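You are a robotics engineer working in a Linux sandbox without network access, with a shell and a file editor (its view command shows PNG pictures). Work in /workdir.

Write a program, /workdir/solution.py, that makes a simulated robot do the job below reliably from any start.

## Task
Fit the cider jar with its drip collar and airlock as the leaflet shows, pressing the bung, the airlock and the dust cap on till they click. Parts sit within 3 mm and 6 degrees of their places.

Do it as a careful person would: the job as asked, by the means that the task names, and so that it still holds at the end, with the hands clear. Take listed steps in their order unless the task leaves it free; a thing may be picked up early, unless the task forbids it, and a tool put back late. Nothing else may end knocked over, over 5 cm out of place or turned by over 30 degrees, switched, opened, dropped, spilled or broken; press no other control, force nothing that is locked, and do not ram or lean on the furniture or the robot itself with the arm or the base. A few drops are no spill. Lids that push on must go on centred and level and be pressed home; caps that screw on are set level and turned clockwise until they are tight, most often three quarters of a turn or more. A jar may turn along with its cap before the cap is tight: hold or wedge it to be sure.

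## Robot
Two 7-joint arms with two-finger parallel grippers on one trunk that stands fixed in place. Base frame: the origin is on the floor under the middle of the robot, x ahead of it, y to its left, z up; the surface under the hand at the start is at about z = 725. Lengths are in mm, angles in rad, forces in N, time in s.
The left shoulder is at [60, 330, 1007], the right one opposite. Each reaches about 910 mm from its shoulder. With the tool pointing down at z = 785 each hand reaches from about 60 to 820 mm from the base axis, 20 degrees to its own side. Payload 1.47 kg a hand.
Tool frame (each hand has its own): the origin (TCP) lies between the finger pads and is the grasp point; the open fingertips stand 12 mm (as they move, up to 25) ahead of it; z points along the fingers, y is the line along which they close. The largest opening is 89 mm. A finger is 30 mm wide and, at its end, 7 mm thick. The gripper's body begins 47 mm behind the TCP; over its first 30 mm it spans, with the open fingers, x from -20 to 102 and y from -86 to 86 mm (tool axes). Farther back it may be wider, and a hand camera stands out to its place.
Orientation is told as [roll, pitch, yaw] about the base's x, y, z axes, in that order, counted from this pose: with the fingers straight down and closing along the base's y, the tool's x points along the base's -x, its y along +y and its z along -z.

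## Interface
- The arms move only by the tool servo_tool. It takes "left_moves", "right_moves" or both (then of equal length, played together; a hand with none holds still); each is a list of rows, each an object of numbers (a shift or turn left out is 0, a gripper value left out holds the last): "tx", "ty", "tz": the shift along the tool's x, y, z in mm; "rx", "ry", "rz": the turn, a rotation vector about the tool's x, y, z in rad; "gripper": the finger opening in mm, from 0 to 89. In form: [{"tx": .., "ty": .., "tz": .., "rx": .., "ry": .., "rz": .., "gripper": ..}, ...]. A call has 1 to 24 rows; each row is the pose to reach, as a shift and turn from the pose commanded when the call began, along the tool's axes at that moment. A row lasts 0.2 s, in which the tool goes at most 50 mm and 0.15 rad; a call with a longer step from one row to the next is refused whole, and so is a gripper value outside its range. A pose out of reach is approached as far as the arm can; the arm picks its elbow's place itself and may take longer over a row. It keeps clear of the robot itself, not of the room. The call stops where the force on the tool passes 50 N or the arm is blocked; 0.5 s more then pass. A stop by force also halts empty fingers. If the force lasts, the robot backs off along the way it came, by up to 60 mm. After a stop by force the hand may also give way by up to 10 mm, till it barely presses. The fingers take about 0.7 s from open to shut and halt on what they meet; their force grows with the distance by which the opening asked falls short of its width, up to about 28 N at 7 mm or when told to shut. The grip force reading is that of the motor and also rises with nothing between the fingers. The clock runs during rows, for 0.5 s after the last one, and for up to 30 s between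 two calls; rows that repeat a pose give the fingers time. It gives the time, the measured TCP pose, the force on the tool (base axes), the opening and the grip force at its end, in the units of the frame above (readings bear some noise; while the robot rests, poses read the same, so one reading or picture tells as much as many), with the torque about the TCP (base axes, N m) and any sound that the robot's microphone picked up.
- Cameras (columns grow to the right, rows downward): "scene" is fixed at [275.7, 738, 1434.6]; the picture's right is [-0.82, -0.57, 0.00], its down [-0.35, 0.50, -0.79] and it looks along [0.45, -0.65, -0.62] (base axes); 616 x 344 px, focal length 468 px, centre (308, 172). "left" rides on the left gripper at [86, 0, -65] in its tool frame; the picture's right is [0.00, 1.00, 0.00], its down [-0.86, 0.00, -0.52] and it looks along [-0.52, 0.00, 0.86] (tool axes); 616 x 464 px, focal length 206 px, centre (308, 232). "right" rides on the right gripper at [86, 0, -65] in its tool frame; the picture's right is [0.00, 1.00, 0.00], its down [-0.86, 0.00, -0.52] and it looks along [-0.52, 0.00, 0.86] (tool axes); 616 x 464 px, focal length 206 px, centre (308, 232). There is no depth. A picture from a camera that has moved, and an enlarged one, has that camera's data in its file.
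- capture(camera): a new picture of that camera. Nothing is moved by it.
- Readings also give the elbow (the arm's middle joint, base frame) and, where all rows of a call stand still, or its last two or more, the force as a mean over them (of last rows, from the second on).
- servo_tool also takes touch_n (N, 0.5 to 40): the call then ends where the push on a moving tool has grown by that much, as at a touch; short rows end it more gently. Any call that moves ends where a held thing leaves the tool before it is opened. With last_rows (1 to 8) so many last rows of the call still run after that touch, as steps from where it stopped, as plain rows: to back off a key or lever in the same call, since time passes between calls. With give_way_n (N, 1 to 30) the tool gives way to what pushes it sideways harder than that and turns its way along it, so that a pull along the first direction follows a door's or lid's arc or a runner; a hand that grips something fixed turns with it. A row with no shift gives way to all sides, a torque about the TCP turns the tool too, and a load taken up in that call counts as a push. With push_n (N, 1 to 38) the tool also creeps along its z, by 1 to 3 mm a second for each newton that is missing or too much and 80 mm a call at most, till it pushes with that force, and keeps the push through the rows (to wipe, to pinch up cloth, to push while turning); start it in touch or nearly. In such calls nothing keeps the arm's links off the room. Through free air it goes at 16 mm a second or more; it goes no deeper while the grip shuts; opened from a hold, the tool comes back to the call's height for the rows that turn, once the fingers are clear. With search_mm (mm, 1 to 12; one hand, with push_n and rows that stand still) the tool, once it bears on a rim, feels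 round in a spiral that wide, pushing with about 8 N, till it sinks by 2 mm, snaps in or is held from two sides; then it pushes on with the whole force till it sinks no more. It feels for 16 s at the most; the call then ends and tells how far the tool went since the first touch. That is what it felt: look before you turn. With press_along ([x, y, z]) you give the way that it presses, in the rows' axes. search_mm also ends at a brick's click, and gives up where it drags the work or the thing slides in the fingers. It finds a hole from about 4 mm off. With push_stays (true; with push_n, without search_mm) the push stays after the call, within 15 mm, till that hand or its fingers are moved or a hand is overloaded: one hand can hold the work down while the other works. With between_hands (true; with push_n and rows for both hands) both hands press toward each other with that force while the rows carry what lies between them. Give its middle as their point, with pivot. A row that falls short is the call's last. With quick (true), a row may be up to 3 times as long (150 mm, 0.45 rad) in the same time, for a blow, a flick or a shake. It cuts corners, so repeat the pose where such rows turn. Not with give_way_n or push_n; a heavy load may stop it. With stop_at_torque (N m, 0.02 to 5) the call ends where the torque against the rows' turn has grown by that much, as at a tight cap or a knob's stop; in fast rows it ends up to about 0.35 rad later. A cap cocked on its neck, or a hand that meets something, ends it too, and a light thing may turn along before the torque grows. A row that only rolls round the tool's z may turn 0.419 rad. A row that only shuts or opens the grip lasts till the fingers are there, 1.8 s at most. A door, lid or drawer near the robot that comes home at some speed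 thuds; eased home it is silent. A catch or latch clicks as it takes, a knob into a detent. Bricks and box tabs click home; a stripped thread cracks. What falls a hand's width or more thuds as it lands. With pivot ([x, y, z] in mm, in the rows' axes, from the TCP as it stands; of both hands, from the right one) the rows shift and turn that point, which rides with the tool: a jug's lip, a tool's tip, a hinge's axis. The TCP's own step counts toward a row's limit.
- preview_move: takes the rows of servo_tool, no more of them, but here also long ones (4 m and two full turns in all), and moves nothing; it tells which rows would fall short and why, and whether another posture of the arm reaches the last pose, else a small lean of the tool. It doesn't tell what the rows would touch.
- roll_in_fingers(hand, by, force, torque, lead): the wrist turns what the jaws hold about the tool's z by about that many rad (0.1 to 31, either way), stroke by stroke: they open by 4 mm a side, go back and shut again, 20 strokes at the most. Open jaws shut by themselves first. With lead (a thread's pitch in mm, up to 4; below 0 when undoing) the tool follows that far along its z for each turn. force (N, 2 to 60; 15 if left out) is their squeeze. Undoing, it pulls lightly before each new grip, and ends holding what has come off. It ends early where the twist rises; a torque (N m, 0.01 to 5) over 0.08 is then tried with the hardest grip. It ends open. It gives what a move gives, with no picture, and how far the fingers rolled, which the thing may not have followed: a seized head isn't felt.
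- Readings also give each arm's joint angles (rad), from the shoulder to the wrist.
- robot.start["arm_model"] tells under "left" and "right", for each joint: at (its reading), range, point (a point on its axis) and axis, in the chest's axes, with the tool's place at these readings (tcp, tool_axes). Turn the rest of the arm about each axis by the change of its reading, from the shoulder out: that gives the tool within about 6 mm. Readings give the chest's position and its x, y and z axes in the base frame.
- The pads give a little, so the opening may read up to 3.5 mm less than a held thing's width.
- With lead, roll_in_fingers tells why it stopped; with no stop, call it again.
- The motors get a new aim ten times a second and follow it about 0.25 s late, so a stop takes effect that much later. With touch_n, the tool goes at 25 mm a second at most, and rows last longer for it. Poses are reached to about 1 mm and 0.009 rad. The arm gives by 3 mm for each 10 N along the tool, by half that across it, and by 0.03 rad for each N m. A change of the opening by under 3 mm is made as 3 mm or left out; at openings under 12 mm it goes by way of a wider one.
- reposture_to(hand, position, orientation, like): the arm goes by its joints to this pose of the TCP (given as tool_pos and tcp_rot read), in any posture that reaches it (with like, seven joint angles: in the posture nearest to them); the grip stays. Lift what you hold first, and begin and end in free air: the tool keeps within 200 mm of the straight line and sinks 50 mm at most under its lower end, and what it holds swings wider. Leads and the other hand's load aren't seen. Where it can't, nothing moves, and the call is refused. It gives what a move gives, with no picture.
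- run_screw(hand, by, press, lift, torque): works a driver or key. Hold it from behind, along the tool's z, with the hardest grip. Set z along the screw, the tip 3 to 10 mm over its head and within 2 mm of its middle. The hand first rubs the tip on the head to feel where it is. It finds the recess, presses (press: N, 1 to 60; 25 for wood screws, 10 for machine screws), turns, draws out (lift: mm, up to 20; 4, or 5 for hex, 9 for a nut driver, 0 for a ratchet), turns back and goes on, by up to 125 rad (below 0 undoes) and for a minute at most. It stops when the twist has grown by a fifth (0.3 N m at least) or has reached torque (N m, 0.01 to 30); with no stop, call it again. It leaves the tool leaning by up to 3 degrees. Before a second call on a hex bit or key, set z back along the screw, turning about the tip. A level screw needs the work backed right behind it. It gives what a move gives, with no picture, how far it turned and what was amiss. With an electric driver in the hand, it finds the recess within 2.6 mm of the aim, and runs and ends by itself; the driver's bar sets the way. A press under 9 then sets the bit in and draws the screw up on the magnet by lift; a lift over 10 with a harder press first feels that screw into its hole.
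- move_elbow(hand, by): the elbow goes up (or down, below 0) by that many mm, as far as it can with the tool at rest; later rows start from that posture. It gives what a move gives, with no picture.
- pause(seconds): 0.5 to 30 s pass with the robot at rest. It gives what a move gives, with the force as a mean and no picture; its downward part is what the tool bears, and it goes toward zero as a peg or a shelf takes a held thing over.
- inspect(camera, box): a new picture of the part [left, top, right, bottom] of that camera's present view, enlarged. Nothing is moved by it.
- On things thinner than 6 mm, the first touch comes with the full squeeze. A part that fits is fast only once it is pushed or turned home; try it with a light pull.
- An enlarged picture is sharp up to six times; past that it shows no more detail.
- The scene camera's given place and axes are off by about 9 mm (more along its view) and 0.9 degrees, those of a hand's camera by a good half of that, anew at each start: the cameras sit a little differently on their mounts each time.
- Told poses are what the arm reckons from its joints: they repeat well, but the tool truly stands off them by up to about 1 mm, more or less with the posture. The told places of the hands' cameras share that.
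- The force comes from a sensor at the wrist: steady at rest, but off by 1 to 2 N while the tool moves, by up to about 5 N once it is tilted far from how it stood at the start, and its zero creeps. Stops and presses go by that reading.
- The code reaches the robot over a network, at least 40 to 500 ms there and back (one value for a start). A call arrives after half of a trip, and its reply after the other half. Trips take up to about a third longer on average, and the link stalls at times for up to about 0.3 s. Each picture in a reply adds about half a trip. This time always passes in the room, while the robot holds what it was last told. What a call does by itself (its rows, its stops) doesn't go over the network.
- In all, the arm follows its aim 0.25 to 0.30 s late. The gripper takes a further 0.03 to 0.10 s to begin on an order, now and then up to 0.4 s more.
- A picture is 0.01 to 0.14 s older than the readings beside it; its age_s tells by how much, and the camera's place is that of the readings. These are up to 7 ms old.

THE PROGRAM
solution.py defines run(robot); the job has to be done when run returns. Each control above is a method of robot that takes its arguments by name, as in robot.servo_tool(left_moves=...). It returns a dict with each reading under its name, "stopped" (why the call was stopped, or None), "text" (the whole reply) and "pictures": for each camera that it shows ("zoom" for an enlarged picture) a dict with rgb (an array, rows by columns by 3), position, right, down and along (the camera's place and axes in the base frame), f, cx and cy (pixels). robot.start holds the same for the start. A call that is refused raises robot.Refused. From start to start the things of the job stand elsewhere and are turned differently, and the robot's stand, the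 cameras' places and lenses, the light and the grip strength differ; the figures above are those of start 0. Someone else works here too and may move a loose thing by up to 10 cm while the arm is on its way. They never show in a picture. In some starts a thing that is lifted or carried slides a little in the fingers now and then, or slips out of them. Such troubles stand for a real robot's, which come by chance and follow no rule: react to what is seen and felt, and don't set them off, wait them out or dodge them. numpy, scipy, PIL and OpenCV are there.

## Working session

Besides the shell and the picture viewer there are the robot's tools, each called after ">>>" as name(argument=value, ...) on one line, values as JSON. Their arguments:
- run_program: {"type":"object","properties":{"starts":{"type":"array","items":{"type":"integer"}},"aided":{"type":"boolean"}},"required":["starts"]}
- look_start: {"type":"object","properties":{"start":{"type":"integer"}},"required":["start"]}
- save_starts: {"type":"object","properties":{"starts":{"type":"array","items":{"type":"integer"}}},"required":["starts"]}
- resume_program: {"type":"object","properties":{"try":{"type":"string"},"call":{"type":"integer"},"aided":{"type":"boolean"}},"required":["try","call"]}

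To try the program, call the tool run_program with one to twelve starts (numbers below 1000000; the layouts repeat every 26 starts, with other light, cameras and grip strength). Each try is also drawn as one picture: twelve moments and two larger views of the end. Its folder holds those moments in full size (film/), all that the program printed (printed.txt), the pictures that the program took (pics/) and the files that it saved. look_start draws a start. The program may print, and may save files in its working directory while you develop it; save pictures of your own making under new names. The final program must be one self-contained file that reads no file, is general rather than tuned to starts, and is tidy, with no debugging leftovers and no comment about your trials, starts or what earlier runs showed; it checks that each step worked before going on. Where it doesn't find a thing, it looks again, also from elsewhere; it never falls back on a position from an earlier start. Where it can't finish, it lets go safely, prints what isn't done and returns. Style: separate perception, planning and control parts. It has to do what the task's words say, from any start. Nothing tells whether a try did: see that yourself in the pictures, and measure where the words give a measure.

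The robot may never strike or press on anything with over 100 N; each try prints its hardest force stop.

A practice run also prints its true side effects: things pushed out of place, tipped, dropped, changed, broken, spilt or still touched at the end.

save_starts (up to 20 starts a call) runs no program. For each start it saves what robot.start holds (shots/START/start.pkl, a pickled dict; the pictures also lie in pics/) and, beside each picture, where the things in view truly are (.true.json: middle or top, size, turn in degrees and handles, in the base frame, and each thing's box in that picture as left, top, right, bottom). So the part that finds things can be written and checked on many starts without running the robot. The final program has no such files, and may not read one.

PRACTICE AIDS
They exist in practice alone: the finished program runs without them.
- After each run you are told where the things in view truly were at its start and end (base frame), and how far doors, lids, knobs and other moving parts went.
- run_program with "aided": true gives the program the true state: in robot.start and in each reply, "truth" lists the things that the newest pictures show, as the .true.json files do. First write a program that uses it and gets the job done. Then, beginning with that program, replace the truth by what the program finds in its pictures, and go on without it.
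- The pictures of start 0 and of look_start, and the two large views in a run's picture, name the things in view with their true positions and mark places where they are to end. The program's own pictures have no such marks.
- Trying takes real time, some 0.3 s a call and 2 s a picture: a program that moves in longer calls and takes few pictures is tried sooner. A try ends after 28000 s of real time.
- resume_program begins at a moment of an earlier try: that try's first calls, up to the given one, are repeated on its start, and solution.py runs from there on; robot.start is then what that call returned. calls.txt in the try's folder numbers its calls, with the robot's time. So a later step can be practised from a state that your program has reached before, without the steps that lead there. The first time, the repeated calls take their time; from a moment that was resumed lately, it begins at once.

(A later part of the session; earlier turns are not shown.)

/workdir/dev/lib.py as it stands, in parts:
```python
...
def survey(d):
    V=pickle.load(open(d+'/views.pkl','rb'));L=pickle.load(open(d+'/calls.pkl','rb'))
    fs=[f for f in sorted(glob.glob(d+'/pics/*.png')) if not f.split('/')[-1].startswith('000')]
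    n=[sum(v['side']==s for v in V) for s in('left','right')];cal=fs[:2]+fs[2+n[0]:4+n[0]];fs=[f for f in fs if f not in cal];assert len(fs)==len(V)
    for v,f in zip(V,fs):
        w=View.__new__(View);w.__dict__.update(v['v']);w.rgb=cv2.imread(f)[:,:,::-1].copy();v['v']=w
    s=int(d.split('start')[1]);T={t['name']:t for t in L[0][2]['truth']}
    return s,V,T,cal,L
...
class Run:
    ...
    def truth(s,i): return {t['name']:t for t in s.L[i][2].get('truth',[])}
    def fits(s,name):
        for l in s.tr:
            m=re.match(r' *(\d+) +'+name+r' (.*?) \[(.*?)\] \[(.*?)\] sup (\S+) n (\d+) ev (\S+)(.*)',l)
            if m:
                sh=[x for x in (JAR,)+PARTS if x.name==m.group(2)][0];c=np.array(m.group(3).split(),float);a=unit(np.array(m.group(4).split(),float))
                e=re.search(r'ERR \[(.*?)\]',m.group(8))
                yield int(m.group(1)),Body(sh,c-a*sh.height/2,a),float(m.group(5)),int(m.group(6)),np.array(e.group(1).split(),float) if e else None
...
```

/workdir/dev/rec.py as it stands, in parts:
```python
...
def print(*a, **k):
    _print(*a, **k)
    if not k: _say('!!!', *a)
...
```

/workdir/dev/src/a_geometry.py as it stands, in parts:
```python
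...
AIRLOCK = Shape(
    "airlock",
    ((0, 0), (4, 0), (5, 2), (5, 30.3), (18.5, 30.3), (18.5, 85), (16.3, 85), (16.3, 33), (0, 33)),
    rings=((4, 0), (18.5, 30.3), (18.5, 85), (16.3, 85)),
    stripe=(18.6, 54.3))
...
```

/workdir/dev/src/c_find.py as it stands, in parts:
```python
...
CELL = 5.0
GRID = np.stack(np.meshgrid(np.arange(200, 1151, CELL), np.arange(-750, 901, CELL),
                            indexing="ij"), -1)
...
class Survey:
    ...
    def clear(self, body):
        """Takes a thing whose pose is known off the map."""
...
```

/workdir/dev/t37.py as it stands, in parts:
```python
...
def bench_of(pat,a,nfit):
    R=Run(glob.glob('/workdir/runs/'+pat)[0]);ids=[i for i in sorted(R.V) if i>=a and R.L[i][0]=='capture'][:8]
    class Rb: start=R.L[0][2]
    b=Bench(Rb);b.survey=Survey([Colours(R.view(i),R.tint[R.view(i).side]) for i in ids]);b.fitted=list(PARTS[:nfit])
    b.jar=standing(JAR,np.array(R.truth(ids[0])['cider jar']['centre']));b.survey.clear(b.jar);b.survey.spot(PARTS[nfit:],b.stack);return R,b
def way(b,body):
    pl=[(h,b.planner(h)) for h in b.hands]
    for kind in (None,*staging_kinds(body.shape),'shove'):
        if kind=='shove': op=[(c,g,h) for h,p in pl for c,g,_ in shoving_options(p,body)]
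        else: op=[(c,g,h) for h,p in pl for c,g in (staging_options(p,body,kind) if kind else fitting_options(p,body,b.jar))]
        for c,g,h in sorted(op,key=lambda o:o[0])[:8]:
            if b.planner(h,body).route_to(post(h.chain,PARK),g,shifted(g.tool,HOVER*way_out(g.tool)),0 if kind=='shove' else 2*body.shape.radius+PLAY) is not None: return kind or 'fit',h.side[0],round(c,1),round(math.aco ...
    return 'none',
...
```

```bash
cd /workdir && export OMP_NUM_THREADS=1; for x in "55 533 547" "55 577 592" "55 620 633" "55 661 682" "55 460 473" "58 388 401" "58 432 446"; do set -- $x; echo == $1; awk -v a=$2 -v b=$3 '$1>=a && $1<=b' runs/041_start$1/trace.txt | grep -E "grip|in_hand|<<|!!!" | cut -c1-150; done; cat > dev/t42.py <<'EOF'
exec(open('/workdir/dev/t37.py').read().split("if __name__")[0])
R,b=bench_of('041*72',181,2);print({k:t['centre'] for k,t in R.truth(213).items()})
body=[x for _,x,*_ in R.fits('recognise_part') if x.shape is AIRLOCK][-1];print(body.centre,body.axis);b.survey.clear(body);print(way(b,body))
i0,j0=((np.array([560,-150])-GRID[0,0])/CELL).astype(int)
for r in b.survey.heights[i0:i0+30:1,j0:j0+36]: print(' '.join('%2d'%((x-725)/10) if x>725 else ' .' for x in r))
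EOF
python3 dev/t42.py
```

```text
== 55
536       grip right 58.0 -> 58.5 0.0
543       grip right 35.0 -> 43.9 23.0
545     fit_in_hand dust cap [ 563.82 -136.05  801.27] [-0.01  0.    1.  ] sup 0.84 n 159 ev 62 shift [ 0.09 -0.21 -0.04] turn 0.5 ERR [ 0.82 -1.05 -0
546     << thud stopped (right hand): the held thing left the tool; the comm
546 !!! dust cap: it left the fingers
== 55
578       grip right 58.0 -> 58.5 0.0
585       grip right 35.0 -> 43.9 24.2
587     fit_in_hand dust cap [ 728.82 -150.63  801.59] [ 0.02 -0.   -1.  ] sup 0.79 n 173 ev 60 shift [ 1.4  -0.36 -0.19] turn 1.1 ERR [ 0.82 -1.63 -1
591     <<  stopped (right hand): the held thing left the tool; the comm
591 !!! dust cap: it left the fingers
== 55
621       grip right 58.0 -> 58.5 0.0
629       grip right 35.0 -> 43.9 23.7
631     fit_in_hand dust cap [ 587.56 -118.9   800.57] [ 0.02  0.01 -1.  ] sup 0.80 n 171 ev 59 shift [-0.25  0.01  0.27] turn 1.1 ERR [ 1.56 -0.9  -1
632     << thud stopped (right hand): the held thing left the tool; the comm
632 !!! dust cap: it left the fingers
== 55
662       grip right 58.0 -> 58.5 0.0
670       grip right 35.0 -> 43.7 24.5
672     fit_in_hand dust cap [ 585.76 -119.2   801.7 ] [ 0.01  0.01 -1.  ] sup 0.79 n 171 ev 58 shift [-0.37 -0.24  0.28] turn 1.2 ERR [ 0.76 -1.2  -1
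678     fit_in_hand dust cap [ 449.58 -106.31  790.32] [-0.71 -0.71 -0.04] sup 0.83 n 174 ev 66 shift [-0.07 -0.03  0.32] turn 2.1 ERR [ 0.58 -1.31 -1
680     <<  stopped in row 10 (right hand): the force on the tool change
681       grip right 58.0 -> 58.0 0.0
== 55
463       grip left 39.0 -> 38.5 0.0
471       grip left 16.0 -> 24.7 23.9
472     <<  stopped in row 5 (left hand): the held thing left the tool; 
472 !!! float: it left the fingers
== 58
389       grip left 39.0 -> 39.2 0.1
397       grip left 16.0 -> 24.8 27.4
399     fit_in_hand float [735.95 271.42 807.41] [-0.43  0.9   0.01] sup 0.90 n 124 ev 56 shift [ 0.16 -0.25 -0.17] turn 0.6 ERR [-0.05  0.42  0.41] 0
400     <<  stopped (left hand): the held thing left the tool; the comma
400 !!! float: it left the fingers
== 58
433       grip left 39.0 -> 39.2 0.0
441       grip left 16.0 -> 24.8 22.8
443     fit_in_hand float [756.65 311.72 807.14] [ 0.43 -0.9   0.  ] sup 0.88 n 90 ev 39 shift [ 0.44 -0.5  -0.02] turn 0.4 ERR [-0.35 -0.28  0.14] 0.
445     <<  stopped (left hand): the held thing left the tool; the comma
445 !!! float: it left the fingers
{'cider jar': [723.0, 385.0, 807.0], 'drip collar': [724.0, 385.0, 871.0], 'float': [589.0, -118.0, 745.0], 'bung': [723.0, 385.0, 892.0], 'airlock': [630.0, -50.0, 744.0], 'dust cap': [592.0, -237.0, 732.0]}
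[630.63 -50.64 743.5 ] [-0.04 -1.    0.  ]
('none',)
 .  .  .  .  .  .  .  .  .  .  .  .  .  .  .  .  .  .  .  .  .  .  .  .  .  .  .  .  .  .  .  .  .  .  .  .
 .  .  .  .  .  .  .  .  .  .  .  .  .  .  .  .  .  .  .  .  .  .  .  .  .  .  .  .  .  .  .  .  .  .  .  .
 .  .  .  .  .  .  .  .  .  .  .  .  .  .  .  .  .  .  .  .  .  .  .  .  .  .  .  .  .  .  .  .  .  .  .  .
 .  .  .  .  .  .  .  .  .  .  .  .  .  .  .  .  .  .  .  .  .  .  .  .  .  .  .  .  .  .  .  .  .  .  .  .
 .  .  .  .  .  4  4  4  4  .  .  .  .  .  .  .  .  .  .  .  .  .  .  .  .  .  .  .  .  .  .  .  .  .  .  .
 .  .  .  .  4  4  4  4  4  4  .  .  .  .  .  .  .  .  .  .  .  .  .  .  .  .  .  .  .  .  .  .  .  .  .  .
 .  .  .  .  4  4  4  4  4  4  .  .  .  .  .  .  .  .  .  .  .  .  .  .  .  .  .  .  .  .  .  .  .  .  .  .
 .  .  .  .  4  4  4  4  4  4  .  .  .  .  .  .  .  .  .  .  .  .  .  .  .  .  .  .  .  .  .  .  .  .  .  .
 .  .  .  .  4  4  4  4  4  .  .  .  .  .  .  .  .  .  .  .  .  .  .  .  .  .  .  .  .  .  .  .  .  .  .  .
 .  .  .  .  .  1  4  .  .  .  .  .  .  .  .  .  .  .  .  .  .  .  .  .  .  .  .  .  .  .  .  .  .  .  .  .
 .  .  .  .  .  .  .  .  .  .  .  .  .  .  .  .  .  .  .  .  .  .  .  .  .  .  .  .  .  .  .  .  .  .  .  .
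 .  .  .  .  .  .  .  .  .  .  .  .  .  .  .  .  .  .  .  .  .  .  .  .  .  .  .  .  .  .  .  .  .  .  .  .
 .  .  .  .  .  .  .  .  .  4  .  .  .  .  .  .  .  .  .  .  .  .  .  .  .  .  .  .  .  .  .  .  .  .  .  .
 .  .  .  .  .  .  .  .  .  4  .  .  .  .  .  .  .  .  .  .  .  .  .  .  .  .  .  .  .  .  .  .  .  .  .  .
 .  .  .  .  .  .  .  .  .  4  .  .  .  .  .  .  .  .  .  .  .  .  .  .  .  .  .  .  .  .  .  .  .  .  .  .
 .  .  .  .  .  .  .  .  4  .  .  .  .  .  .  .  .  .  .  .  .  .  .  .  .  .  .  .  .  .  .  .  .  .  .  .
 .  .  .  .  .  .  .  .  .  .  .  .  .  .  .  .  .  .  .  .  .  .  .  .  .  .  .  .  .  .  .  .  .  .  .  .
 .  .  .  .  .  .  .  .  .  .  .  .  .  .  .  .  .  .  .  .  .  .  .  .  .  .  .  .  .  .  .  .  .  .  .  .
 .  .  .  .  .  .  3  4  4  .  .  .  .  .  .  .  .  .  .  .  .  .  .  .  .  .  .  .  .  .  .  .  .  .  .  .
 .  .  .  .  3  4  4  4  4  5  .  .  .  .  .  .  .  .  .  .  .  .  .  .  .  .  .  .  .  .  .  .  .  .  .  .
 .  .  .  .  3  4  4  5  5  5  6  6  6  6  6  6  .  .  .  .  .  .  .  .  .  .  .  .  .  .  .  .  .  .  .  .
 .  .  .  .  3  4  4  5  5  6  6  6  7  7  7  7  6  6  5  4  4  .  .  .  .  .  .  .  .  .  .  .  .  .  .  .
 .  .  .  .  3  4  4  5  5  6  6  6  7  7  8  7  6  6  5  4  4  .  .  .  .  .  .  .  .  .  .  .  .  .  .  .
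 .  .  .  .  3  4  4  5  5  6  6  7  7  7  8  7  6  6  5  4  4  .  .  .  .  .  .  .  .  .  .  .  .  .  .  .
 .  .  .  .  3  4  4  5  5  5  6  6  7  7  8  7  6  6  5  4  4  .  .  .  .  .  .  .  .  .  .  .  .  .  .  .
 .  .  .  .  3  4  4  5  5  6  6  6  7  7  8  7  7  6  5  4  4  .  .  .  .  .  .  .  .  .  .  .  .  .  .  .
 .  .  .  .  3  4  4  5  5  6  6  6  7  7  8  7  6  6  5  4  4  .  .  .  .  .  .  .  .  .  .  .  .  .  .  .
 .  .  .  .  3  4  4  5  5  6  6  6  7  7  8  7  6  6  5  4  4  .  .  .  .  .  .  .  .  .  .  .  .  .  .  .
 .  .  .  .  3  4  4  5  5  6  6  7  7  7  8  7  6  6  5  4  3  .  .  .  .  .  .  .  .  .  .  .  .  .  .  .
 .  .  .  .  3  4  4  5  5  5  6  6  7  7  8  7  6  6  5  4  3  .  .  .  .  .  .  .  .  .  .  .  .  .  .  .
```

```bash
cd /workdir; ls dev dev/src; wc -l dev/src/*; cat dev/build.sh; ls runs | tail -5
```

```text
dev:
a.png
arm1.py
arm2.py
arm3.py
b.png
ba.py
ba22.pkl
base0.py
build.sh
ed.py
exp1.py
exp2.py
exp3.py
exp4.py
exp5.py
exp6.py
exp7.py
fing.py
hcls.py
k0.py
lib.py
load.py
m.py
m1.py
mf.py
mom.py
mont.py
q.py
rec.py
replay.py
s_drop.py
s_pop.py
sc0.png
sc1.png
sc2.png
show.py
src
t1.py
t10.py
t11.py
t12.py
t13.py
t14.py
t15.py
t16.py
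t17.py
t18.py
t19.py
t2.py
t20.py
t21.py
t22.py
t23.py
t24.py
t25.py
t26.py
t27.py
t28.py
t29.py
t3.py
t30.py
t31.py
t32.py
t33.py
t34.py
t35.py
t36.py
t37.py
t38.py
t39.py
t4.py
t40.py
t41.py
t42.py
t5.py
t6.py
t7.py
t8.py
t9.py
tab.py
tab2.py
tq.py
x0.py

dev/src:
a_geometry.py
b_fit.py
c_find.py
d_chain.py
e_plan.py
f_hand.py
g_bench.py
h_job.py
  290 dev/src/a_geometry.py
  321 dev/src/b_fit.py
  313 dev/src/c_find.py
  110 dev/src/d_chain.py
  365 dev/src/e_plan.py
  193 dev/src/f_hand.py
  143 dev/src/g_bench.py
  320 dev/src/h_job.py
 2055 total
#!/bin/sh
cd /workdir; cat dev/src/*.py "$@" > solution.py; python3 -m py_compile solution.py && echo built
041_start61
041_start63
041_start66
041_start71
041_start72
```

```bash
cd /workdir; cat dev/src/a_geometry.py dev/src/b_fit.py
```

```text
"""Fit the cider jar with its drip collar, bung, airlock, float and dust cap.

Lengths are in mm, angles in rad and forces in N. Poses are 4 x 4 matrices in the base frame
unless a name says otherwise. The file has five parts: geometry, perception, planning, control
and the job itself.
"""
import contextlib
import copy
import itertools
import math
import re
from dataclasses import dataclass
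from functools import cached_property, lru_cache

import cv2
import numpy as np
from scipy.spatial.transform import Rotation

# ======================================================================================
# Geometry: poses, the shapes of the parts and the shape of the hand
# ======================================================================================

TABLE = 725.0
UP = np.array([0.0, 0.0, 1.0])
FINGERS_DOWN = np.diag([-1.0, 1.0, -1.0])
FULL_OPENING = 89.0


def unit(v):
    v = np.asarray(v, float)
    return v / (np.linalg.norm(v, axis=-1, keepdims=True) + 1e-12)


def heading(angle):
    return np.array([math.cos(angle), math.sin(angle), 0.0])


def bearing(v):
    return math.atan2(v[1], v[0])


def angle_between(a, b):
    return math.acos(np.clip(unit(a) @ unit(b), -1.0, 1.0))


def turn(vector):
    """The rotation matrix of a rotation vector."""
    return cv2.Rodrigues(np.array(vector, float))[0]


def turn_vector(matrix):
    return Rotation.from_matrix(matrix).as_rotvec()


def roll_pitch_yaw(axes):
    yaw = bearing(axes[:, 0])
    rest = turn(-yaw * UP) @ axes
    return [math.atan2(-rest[1, 2], rest[1, 1]), math.atan2(-rest[2, 0], rest[0, 0]), yaw]


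def pose(position=(0.0, 0.0, 0.0), axes=None):
    result = np.eye(4)
    result[:3, 3] = position
    if axes is not None:
        result[:3, :3] = axes
    return result


def inverse(frame):
    return pose(-frame[:3, :3].T @ frame[:3, 3], frame[:3, :3].T)


def shifted(frame, shift):
    return pose(frame[:3, 3] + shift, frame[:3, :3])


def raised(frame, height):
    return shifted(frame, height * UP)


def at_height(frame, height):
    return raised(frame, height - frame[2, 3])


def turned_about(pivot, vector):
    """The motion that turns things about a point."""
    axes = turn(vector)
    return pose(pivot - axes @ pivot, axes)


def apply(frame, points):
    return np.asarray(points, float) @ frame[:3, :3].T + frame[:3, 3]


def between(start, end, shares):
    """Poses on the straight way from one pose to another."""
    spin = turn_vector(start[:3, :3].T @ end[:3, :3])
    return [pose(start[:3, 3] + share * (end[:3, 3] - start[:3, 3]),
                 start[:3, :3] @ turn(share * spin)) for share in shares]


def gap(start, end):
    """The distance and the angle between two poses."""
    cosine = (np.trace(start[:3, :3].T @ end[:3, :3]) - 1) / 2
    return np.linalg.norm(end[:3, 3] - start[:3, 3]), math.acos(np.clip(cosine, -1.0, 1.0))


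def leaning(azimuth, tilt):
    """Tool axes with the fingers leaning toward an azimuth and the camera on that side."""
    out = heading(azimuth)
    x = math.sin(tilt) * UP + math.cos(tilt) * out
    z = math.sin(tilt) * out - math.cos(tilt) * UP
    return np.column_stack([x, np.cross(z, x), z])


@dataclass(frozen=True, eq=False)
class Shape:
    """A solid of revolution, the way up it stands on the finished jar."""
    name: str
    profile: tuple          # (radius, height) corners, counter-clockwise
    rings: tuple            # (radius, height) of the edges that show in a picture
    stripe: tuple = None    # (radius, height) of a dark line round it

    @cached_property
    def radius(self):
        return max(r for r, _ in self.profile)

    @cached_property
    def height(self):
        return max(z for _, z in self.profile)

    @cached_property
    def _section(self):
        image = np.zeros((int(10 * self.height) + 21, int(10 * self.radius) + 11), np.uint8)
        cv2.fillPoly(image, [np.round(10 * np.array(self.profile)).astype(np.int32) + (0, 10)], 1)
        return cv2.erode(image, np.ones((3, 3), np.uint8)).astype(bool)

    def contains(self, r, z):
        rows, columns = self._section.shape
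        return self._section[np.clip(10 * z + 10.5, 0, rows - 1).astype(int),
                             np.clip(10 * r + 0.5, 0, columns - 1).astype(int)]

    @cached_property
    def _distances(self):
        image = np.ones((int(2 * self.height) + 401, int(2 * self.radius) + 201), np.uint8)
        outer = [(0.0, 0.0)] + self.outside + [(0.0, self.height)]
        cv2.fillPoly(image, [np.round(2 * np.array(outer)).astype(np.int32) + (0, 200)], 0)
        return (cv2.distanceTransform(image, cv2.DIST_L2, 5)
                - cv2.distanceTransform(1 - image, cv2.DIST_L2, 5)) / 2

    def distance(self, r, z):
        """The distance to the solid with its hollows filled; it levels off at 100 mm."""
        rows, columns = self._distances.shape
        return self._distances[np.clip(2 * z + 200.5, 0, rows - 1).astype(int),
                               np.clip(2 * r + 0.5, 0, columns - 1).astype(int)]

    @cached_property
    def outside(self):
        """The corners of the outer wall, from the bottom up."""
        heights = [z for _, z in self.profile]
        first = len(heights) - 1 - heights[::-1].index(0) if heights[-1] else 1
        return list(self.profile[first:heights.index(self.height) + 1])


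JAR = Shape(
    "cider jar",
    ((0, 0), (72, 0), (76, 4), (76, 92), (73, 106), (65, 119), (52, 129), (37, 135.5), (22, 139),
     (22, 163.5), (20.5, 165), (17.9, 165), (16.4, 163.5), (16.4, 130), (0, 130)),
    rings=((22, 163.5), (20.5, 165), (17.9, 165), (16.4, 163.5)))
COLLAR = Shape(
    "drip collar",
    ((24, 0), (28, 0), (29, 1), (29, 15), (28, 16), (24, 16), (23, 15), (23, 1)),
    rings=((29, 1), (29, 15), (28, 16), (24, 16), (23, 15), (23, 1)))
BUNG = Shape(
    "bung",
    ((5.2, 0), (14.35, 0), (18.65, 34), (6.7, 34), (5.2, 32.5)),
    rings=((5.2, 0), (14.35, 0), (18.65, 34), (6.7, 34), (5.2, 32.5)))
AIRLOCK = Shape(
    "airlock",
    ((0, 0), (4, 0), (5, 2), (5, 30.3), (18.5, 30.3), (18.5, 85), (16.3, 85), (16.3, 33), (0, 33)),
    rings=((4, 0), (18.5, 30.3), (18.5, 85), (16.3, 85)),
    stripe=(18.6, 54.3))
FLOAT = Shape(
    "float",
    ((11, 0), (12.5, 0), (12.5, 38.5), (11, 40), (0, 40), (0, 38), (11, 38)),
    rings=((11, 38), (11, 0), (12.5, 0), (12.5, 38.5), (11, 40)))
CAP = Shape(
    "dust cap",
    ((19, 0), (22, 0), (22, 12.8), (20.8, 14), (0, 14), (0, 12), (19, 12)),
    rings=((19, 12), (19, 0), (22, 0), (22, 12.8), (20.8, 14)))
PARTS = (COLLAR, BUNG, AIRLOCK, FLOAT, CAP)


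@dataclass(frozen=True, eq=False)
class Body:
    """A shape somewhere: the middle of its lower end and the direction of its upper end."""
    shape: Shape
    foot: np.ndarray
    axis: np.ndarray

    def at(self, height):
        return self.foot + height * self.axis

    @property
    def centre(self):
        return self.at(self.shape.height / 2)

    @property
    def top(self):
        return self.at(self.shape.height)

    @property
    def tilt(self):
        return angle_between(self.axis, UP)

    @property
    def flipped(self):
        return Body(self.shape, self.top, -self.axis)

    def moved(self, motion):
        return Body(self.shape, apply(motion, self.foot), motion[:3, :3] @ self.axis)

    def polar(self, points):
        """The points' distances from the axis and their heights along it."""
        offset = points - self.foot
        z = offset @ self.axis
        return np.sqrt(np.maximum(np.einsum("...i,...i", offset, offset) - z * z, 0.0)), z

    def distance(self, points):
        return self.shape.distance(*self.polar(points))

    def circle(self, radius, height, count):
        """Points on a circle round the axis, and its tangents there."""
        a = unit(np.cross(self.axis, (0.31, 0.83, 0.46)))
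        b = np.cross(self.axis, a)
        angles = np.linspace(0, 2 * math.pi, count, endpoint=False)[:, None]
        return (self.at(height) + radius * (np.cos(angles) * a + np.sin(angles) * b),
                np.cos(angles) * b - np.sin(angles) * a)


def upright(shape, foot):
    return Body(shape, np.array(foot, float), UP)


def with_top_at(shape, top, axis=UP):
    return Body(shape, top - shape.height * axis, axis)


@dataclass(frozen=True)
class Seat:
    """Where a part belongs, and how it is put there."""
    host: Shape         # the thing that it goes into or over
    height: float       # of its lower end above the table
    depth: float        # of its lower end under the host's top
    free: float         # so much of its lower end must be clear of the fingers
    pitch: float        # the angle between fingers and part that suits best
    force: float        # it clicks home at a little more than this; 0 where it rests loose


SEATS = {
    COLLAR: Seat(JAR, 138.0, 27.0, 2.0, 0.1, 0.0),
    BUNG: Seat(JAR, 150.0, 15.0, 20.0, 0.1, 18.0),
    AIRLOCK: Seat(BUNG, 154.5, 29.5, 42.0, 1.4, 13.0),
    FLOAT: Seat(AIRLOCK, 187.0, 52.5, 28.0, 0.45, 0.0),
    CAP: Seat(AIRLOCK, 228.0, 11.5, 1.5, 0.45, 7.0),
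}


def seated(shape, jar):
    return jar if shape is JAR else upright(shape, jar.at(SEATS[shape].height))


def fingertip(opening):
    """How far the fingertips stand ahead of the TCP; the fingers swing on 55 mm links."""
    return math.sqrt(55.0 ** 2 - (opening / 2 - 8.9) ** 2) - 29.95


def finger_boxes(opening):
    """(lowest corner, highest corner) of the fingers and their links, in the tool frame."""
    tip, y = fingertip(opening), opening / 2
    one_side = [((-15.5, y, tip - 40), (15.5, y + 7, tip)),
                ((-9, y + 5, tip - 45), (9, y + 14, tip - 13)),
                ((-16, y + 3, tip - 62), (16, y + 26, tip - 38))]
    return one_side + [((x0, -y1, z0), (x1, -y0, z1)) for (x0, y0, z0), (x1, y1, z1) in one_side]


PALM = ((-22, -55, -100), (22, 55, -47))
CAMERA = pose((86, 0, -65), np.array([[0, 1, 0], [-0.8564, 0, -0.5163], [-0.5163, 0, 0.8564]]).T)


# ======================================================================================
# Perception: camera views and the fitting of shapes to their edges
# ======================================================================================

CAMERA_KEYS = ("right", "down", "along", "position")


def taken_from(picture, tool):
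    """A hand camera's picture with the camera data that it would have at another tool pose."""
    return {**picture, **dict(zip(CAMERA_KEYS, (tool @ CAMERA)[:3].T))}


class View:
    """A picture from a hand camera, whose true pose in the tool frame is `mount`."""

    def __init__(self, picture, mount, opening):
        told = np.column_stack([picture[key] for key in CAMERA_KEYS])
        self.tool = pose(told[:, 3], told[:, :3]) @ inverse(CAMERA)
        self.frame = self.tool @ mount
        self.eye = self.frame[:3, 3]
        self.f = picture["f"]
        self.centre = np.array([picture["cx"], picture["cy"]]) - 0.5
        self.rgb = picture["rgb"]
        self.size = np.array(self.rgb.shape[1::-1])
        self.opening = opening

    def project(self, points):
        local = (points - self.eye) @ self.frame[:3, :3]
        return local[..., :2] / np.maximum(local[..., 2:], 1.0) * self.f + self.centre

    def onto_level(self, pixels, height):
        """Where the rays through some pixels meet a level plane."""
        slopes = (np.asarray(pixels, float) - self.centre) / self.f
        rays = np.concatenate([slopes, np.ones_like(slopes[..., :1])], -1) @ self.frame[:3, :3].T
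        return self.eye + rays * (height - self.eye[2]) / np.minimum(rays[..., 2:], -1e-3)

    def scale(self, point):
        """Pixels to a millimetre at a point."""
        return self.f / max((point - self.eye) @ self.frame[:3, 2], 1.0)

    def shows(self, pixels, border=4):
        return ((pixels >= border) & (pixels <= self.size - 1 - border)).all(-1)

    def look_up(self, image, pixels):
        index = np.clip(pixels + 0.5, 0, self.size - 1).astype(int)
        return image[index[..., 1], index[..., 0]]

    @cached_property
    def smooth(self):
        return cv2.GaussianBlur(self.rgb.astype(np.float32), (0, 0), 1.1)

    @cached_property
    def _edge_tensor(self):
        gx, gy = (cv2.Sobel(self.smooth, cv2.CV_32F, *order) / 8 for order in ((1, 0), (0, 1)))
        xx, xy, yy = (gx * gx).sum(-1), (gx * gy).sum(-1), (gy * gy).sum(-1)
        return np.dstack([xx - yy, 2 * xy]) / (np.sqrt(xx + yy)[..., None] + 4.0) ** 2

    def edge_field(self, blur):
        """Edge strength and direction (as cosine and sine of the doubled angle), spread out."""
        return cv2.GaussianBlur(self._edge_tensor, (0, 0), max(blur, 0.6))

    def sample(self, pixels):
        return cv2.remap(self.smooth, pixels.astype(np.float32), None, cv2.INTER_LINEAR,
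                         borderMode=cv2.BORDER_REPLICATE)


@dataclass(frozen=True)
class Edges:
    """Points where a picture should show an edge, or a dark line, along a tangent."""
    points: np.ndarray
    tangents: np.ndarray
    dark: np.ndarray

    def __getitem__(self, keep):
        return Edges(self.points[keep], self.tangents[keep], self.dark[keep])

    def moved(self, motion):
        return Edges(apply(motion, self.points), self.tangents @ motion[:3, :3].T, self.dark)

    def in_picture(self, view):
        """The pixels and the edge normals there."""
        pixels = view.project(self.points)
        along = unit(view.project(self.points + 0.1 * self.tangents) - pixels)
        return pixels, along[:, ::-1] * (1, -1)


def joined_edges(pieces):
    return Edges(np.vstack([points for points, _, _ in pieces]),
                 np.vstack([np.broadcast_to(unit(tangents), points.shape)
                            for points, tangents, _ in pieces]),
                 np.concatenate([np.full(len(points), dark) for points, _, dark in pieces]))


def body_edges(body, eye):
    """A body's rings and the straight outlines of its walls, as seen from an eye."""
    shape = body.shape
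    pieces = [(*body.circle(r, z, int(12 + 2.5 * r)), False) for r, z in shape.rings]
    if shape.stripe:
        pieces.append((*body.circle(*shape.stripe, 90), True))
    distance, level = body.polar(eye)
    toward = unit(eye - body.at(level))
    for (r0, z0), (r1, z1) in zip(shape.outside, shape.outside[1:]):
        if z1 - z0 < 8 or r0 > 40:
            continue
        cosine = (r0 + (r1 - r0) * (level - z0) / (z1 - z0)) / max(distance, 1e-3)
        if abs(cosine) > 0.97:
            continue
        for side in (1, -1):
            out = cosine * toward + side * math.sqrt(1 - cosine ** 2) * np.cross(body.axis, toward)
            low, high = body.at(z0) + r0 * out, body.at(z1) + r1 * out
            shares = np.linspace(0.08, 0.92, int((z1 - z0) / 1.6))[:, None]
            pieces.append((low + shares * (high - low), high - low, False))
    return joined_edges(pieces)


def hidden_by_bodies(points, eye, bodies):
    rays = unit(eye - points)
    hidden = np.zeros(len(points), bool)
    for body in bodies:
        bound = math.hypot(body.shape.radius, body.shape.height / 2)
        nearest = np.einsum("ij,ij->i", body.centre - points, rays)
        miss = np.linalg.norm(points + nearest[:, None] * rays - body.centre, axis=1)
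        near = np.flatnonzero((miss < bound) & (nearest > -bound) & ~hidden)
        steps = np.maximum(nearest[near, None] + np.linspace(-bound, bound, 90), 0.7)
        samples = points[near, None] + steps[..., None] * rays[near, None]
        hidden[near] = body.shape.contains(*body.polar(samples)).any(1)
    return hidden


def hidden_by_hand(points, eye, tool, opening):
    to_tool = inverse(tool)
    start = apply(to_tool, eye)
    rays = apply(to_tool, points) - start + 1e-9
    hidden = np.zeros(len(points), bool)
    for low, high in finger_boxes(opening) + [PALM]:
        a, b = (np.array(low) - 0.6 - start) / rays, (np.array(high) + 0.6 - start) / rays
        hidden |= np.minimum(a, b).max(1) < np.minimum(np.maximum(a, b).min(1), 1.0)
    return hidden


def in_sight(view, points, bodies):
    """Which points lie in the picture with neither the hand nor some bodies before them."""
    seen = view.shows(view.project(points)) & ~hidden_by_hand(points, view.eye, view.tool, view.opening)
    seen[seen] = ~hidden_by_bodies(points[seen], view.eye, bodies)
    return seen


def visible_edges(view, bodies, others=()):
    """The edges of some bodies that neither they, the hand nor other bodies hide."""
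    pieces = [body_edges(body, view.eye) for body in bodies]
    edges = Edges(*(np.concatenate([getattr(piece, field) for piece in pieces])
                    for field in ("points", "tangents", "dark")))
    return edges[in_sight(view, edges.points, [*bodies, *others])]


def match_edges(view, edges, width):
    """The nearest strong edge across each model edge: pixels, normals, offsets and weights."""
    pixels, normals = edges.in_picture(view)
    steps = np.arange(-width - 0.5, width + 0.51, 0.25)
    colours = view.sample(pixels[:, None] + normals[:, None] * steps[:, None])
    strength = np.linalg.norm(colours[:, 4:] - colours[:, :-4], axis=-1)
    brightness = colours.mean(-1)[edges.dark]
    strength[edges.dark] = (brightness.max(1, keepdims=True) - brightness[:, 2:-2]) / 2
    steps = steps[2:-2]
    peaks = np.zeros_like(strength)
    inner = strength[:, 1:-1]
    peaks[:, 1:-1] = inner * ((inner >= strength[:, :-2]) & (inner >= strength[:, 2:]))
    best = (peaks / (peaks + 8) * np.exp(-0.5 * (steps / width) ** 2)).argmax(1)
    found = peaks[np.arange(len(best)), best]
    return pixels, normals, steps[best], np.clip((found - 1.5) / 5, 0, 1)


@dataclass(frozen=True)
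class Freedom:
    """One way in which a fit may move a model: a shift or a turn, up to some amount."""
    twist: np.ndarray
    reach: float
    step: float


def slide(direction, reach, step=1.0):
    return Freedom(np.concatenate([direction, np.zeros(3)]), reach, step)


def swing(direction, reach, step=0.04):
    return Freedom(np.concatenate([np.zeros(3), direction]), reach, step)


@dataclass(frozen=True)
class Fit:
    motion: np.ndarray
    support: float      # the share of the model's visible edges that the picture confirms
    count: int          # how many edge points were visible

    @property
    def evidence(self):
        """Above zero where more edges speak for the model than against it."""
        return self.count * (self.support - 0.45)

    @property
    def sure(self):
        return self.evidence > 15 or (self.support > 0.85 and self.count >= 20)


class EdgeFitter:
    """Moves a model, by a grid search and then by least squares, onto the edges in some views.

    `edges_of(view, motion)` gives the model's visible edges after a motion.
    """

    def __init__(self, views, edges_of, pivot, freedoms):
        self.views, self.edges_of, self.pivot = views, edges_of, pivot
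        self.twists = np.array([freedom.twist for freedom in freedoms])
        self.reach = np.array([freedom.reach for freedom in freedoms])
        self.step = np.array([freedom.step for freedom in freedoms])

    def best(self, tries=4):
        fits = [self._refine(amounts) for amounts in self._search(tries)]
        return max(fits, key=lambda fit: fit.support, default=Fit(np.eye(4), 0.0, 0))

    def _motion(self, amounts):
        twist = amounts @ self.twists
        return shifted(turned_about(self.pivot, twist[3:]), twist[:3])

    def _search(self, tries):
        counts = (self.reach / self.step).astype(int)
        grid = np.array(list(itertools.product(*(range(-n, n + 1) for n in counts))))
        twists = (grid * self.step) @ self.twists
        turns = Rotation.from_rotvec(twists[:, 3:]).as_matrix().transpose(0, 2, 1)
        scores = np.zeros(len(grid))
        for view in self.views:
            edges = self.edges_of(view, np.eye(4))
            if len(edges.points) < 12:
                continue
            edges = edges[::1 + len(edges.points) // 200]
            nx, ny = edges.in_picture(view)[1].T
            direction = np.column_stack([nx * nx - ny * ny, 2 * nx * ny])
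            field = view.edge_field(0.5 * self.step[0] * view.scale(self.pivot))
            for part in np.array_split(np.arange(len(grid)), 1 + len(grid) // 2000):
                points = (edges.points - self.pivot) @ turns[part]
                pixels = view.project(points + (self.pivot + twists[part, :3])[:, None])
                agreement = (view.look_up(field, pixels) * direction).sum(-1)
                scores[part] += np.sqrt(np.maximum(agreement, 0)).sum(1)
        starts = []
        while len(starts) < tries and scores.max() > 0:
            cell = grid[scores.argmax()]
            starts.append(cell * self.step)
            scores[np.abs(grid - cell).max(1) <= 1] = 0
        return starts

    def _refine(self, amounts):
        for width in (1.0, 0.7, 0.45, 0.3):
            visible = [self.edges_of(view, self._motion(amounts)) for view in self.views]
            if sum(len(edges.points) for edges in visible) < 12:
                return Fit(self._motion(amounts), 0.0, 0)
            for _ in range(2):
                rows, errors, weights = self._linearise(visible, amounts, width)
                prior = np.diag(1 / self.reach ** 2)
                change = np.linalg.solve(rows.T @ (rows * weights[:, None]) + 4 * prior,
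                                         rows.T @ (errors * weights) - 4 * prior @ amounts)
                step = self._motion(amounts + change) @ inverse(self._motion(amounts))
                visible = [edges.moved(step) for edges in visible]
                amounts = amounts + change
        _, _, weights = self._linearise(visible, amounts, 0.3)
        return Fit(self._motion(amounts), float(weights.mean()), len(weights))

    def _linearise(self, visible, amounts, width):
        pivot = apply(self._motion(amounts), self.pivot)
        rows, errors, weights = [], [], []
        for view, edges in zip(self.views, visible):
            if not len(edges.points):
                continue
            span = max(width * view.scale(pivot), 2.5)
            pixels, normals, offsets, found = match_edges(view, edges, span)
            flow = self.twists[:, None, :3] + np.cross(self.twists[:, None, 3:], edges.points - pivot)
            rows.append(((view.project(edges.points + 1e-3 * flow) - pixels) * normals).sum(-1).T * 1e3)
            errors.append(offsets)
            weights.append(found / (1 + (offsets / (0.5 * span)) ** 2))
        return np.vstack(rows), np.concatenate(errors), np.concatenate(weights)


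def fit_bodies(views, bodies, freedoms, others=(), tries=4):
    """Fits bodies that move as one; gives them moved, and the fit."""
    def edges_of(view, motion):
        return visible_edges(view, [body.moved(motion) for body in bodies], others)

    fit = EdgeFitter(views, edges_of, bodies[0].centre, freedoms).best(tries)
    return [body.moved(fit.motion) for body in bodies], fit


def finger_edges(opening):
    """The outlines of the fingers that the hand's own camera sees, in the tool frame."""
    lines = (((-15.25, 0.05, -6), (-15.25, 0.05, -32), 20),
             ((-10, 0.05, -1.04), (10, 0.05, -1.04), 16),
             ((15.45, 7.04, -4), (15.45, 7.04, -14), 12),
             ((14.45, 3, -1.22), (14.45, 6, -1.22), 12),
             ((15.45, 3, -39.85), (15.45, 6, -39.85), 8))
    pieces = []
    for side, (start, end, count) in itertools.product((1, -1), lines):
        points = (np.linspace(start, end, count) + (0, opening / 2, fingertip(opening))) * (1, side, 1)
        pieces.append((points, points[1] - points[0], False))
    return joined_edges(pieces)


def calibrate_mount(pictures, openings):
    """Finds a hand camera's true pose from pictures of its own fingers; gives it and the fit."""
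    def edges_of(view, motion):
        edges = finger_edges(view.opening).moved(motion)
        return edges[view.shows(view.project(edges.points))]

    mount = CAMERA
    for reach in (11.0, 0.9):
        views = [View(taken_from(picture, pose()), mount, opening)
                 for picture, opening in zip(pictures, openings)]
        freedoms = ([slide(axis, reach) for axis in np.eye(3)]
                    + [swing(axis, 0.012) for axis in np.eye(3)])
        fit = EdgeFitter(views, edges_of, np.zeros(3), freedoms).best()
        mount = inverse(fit.motion) @ mount
    return mount, fit
```

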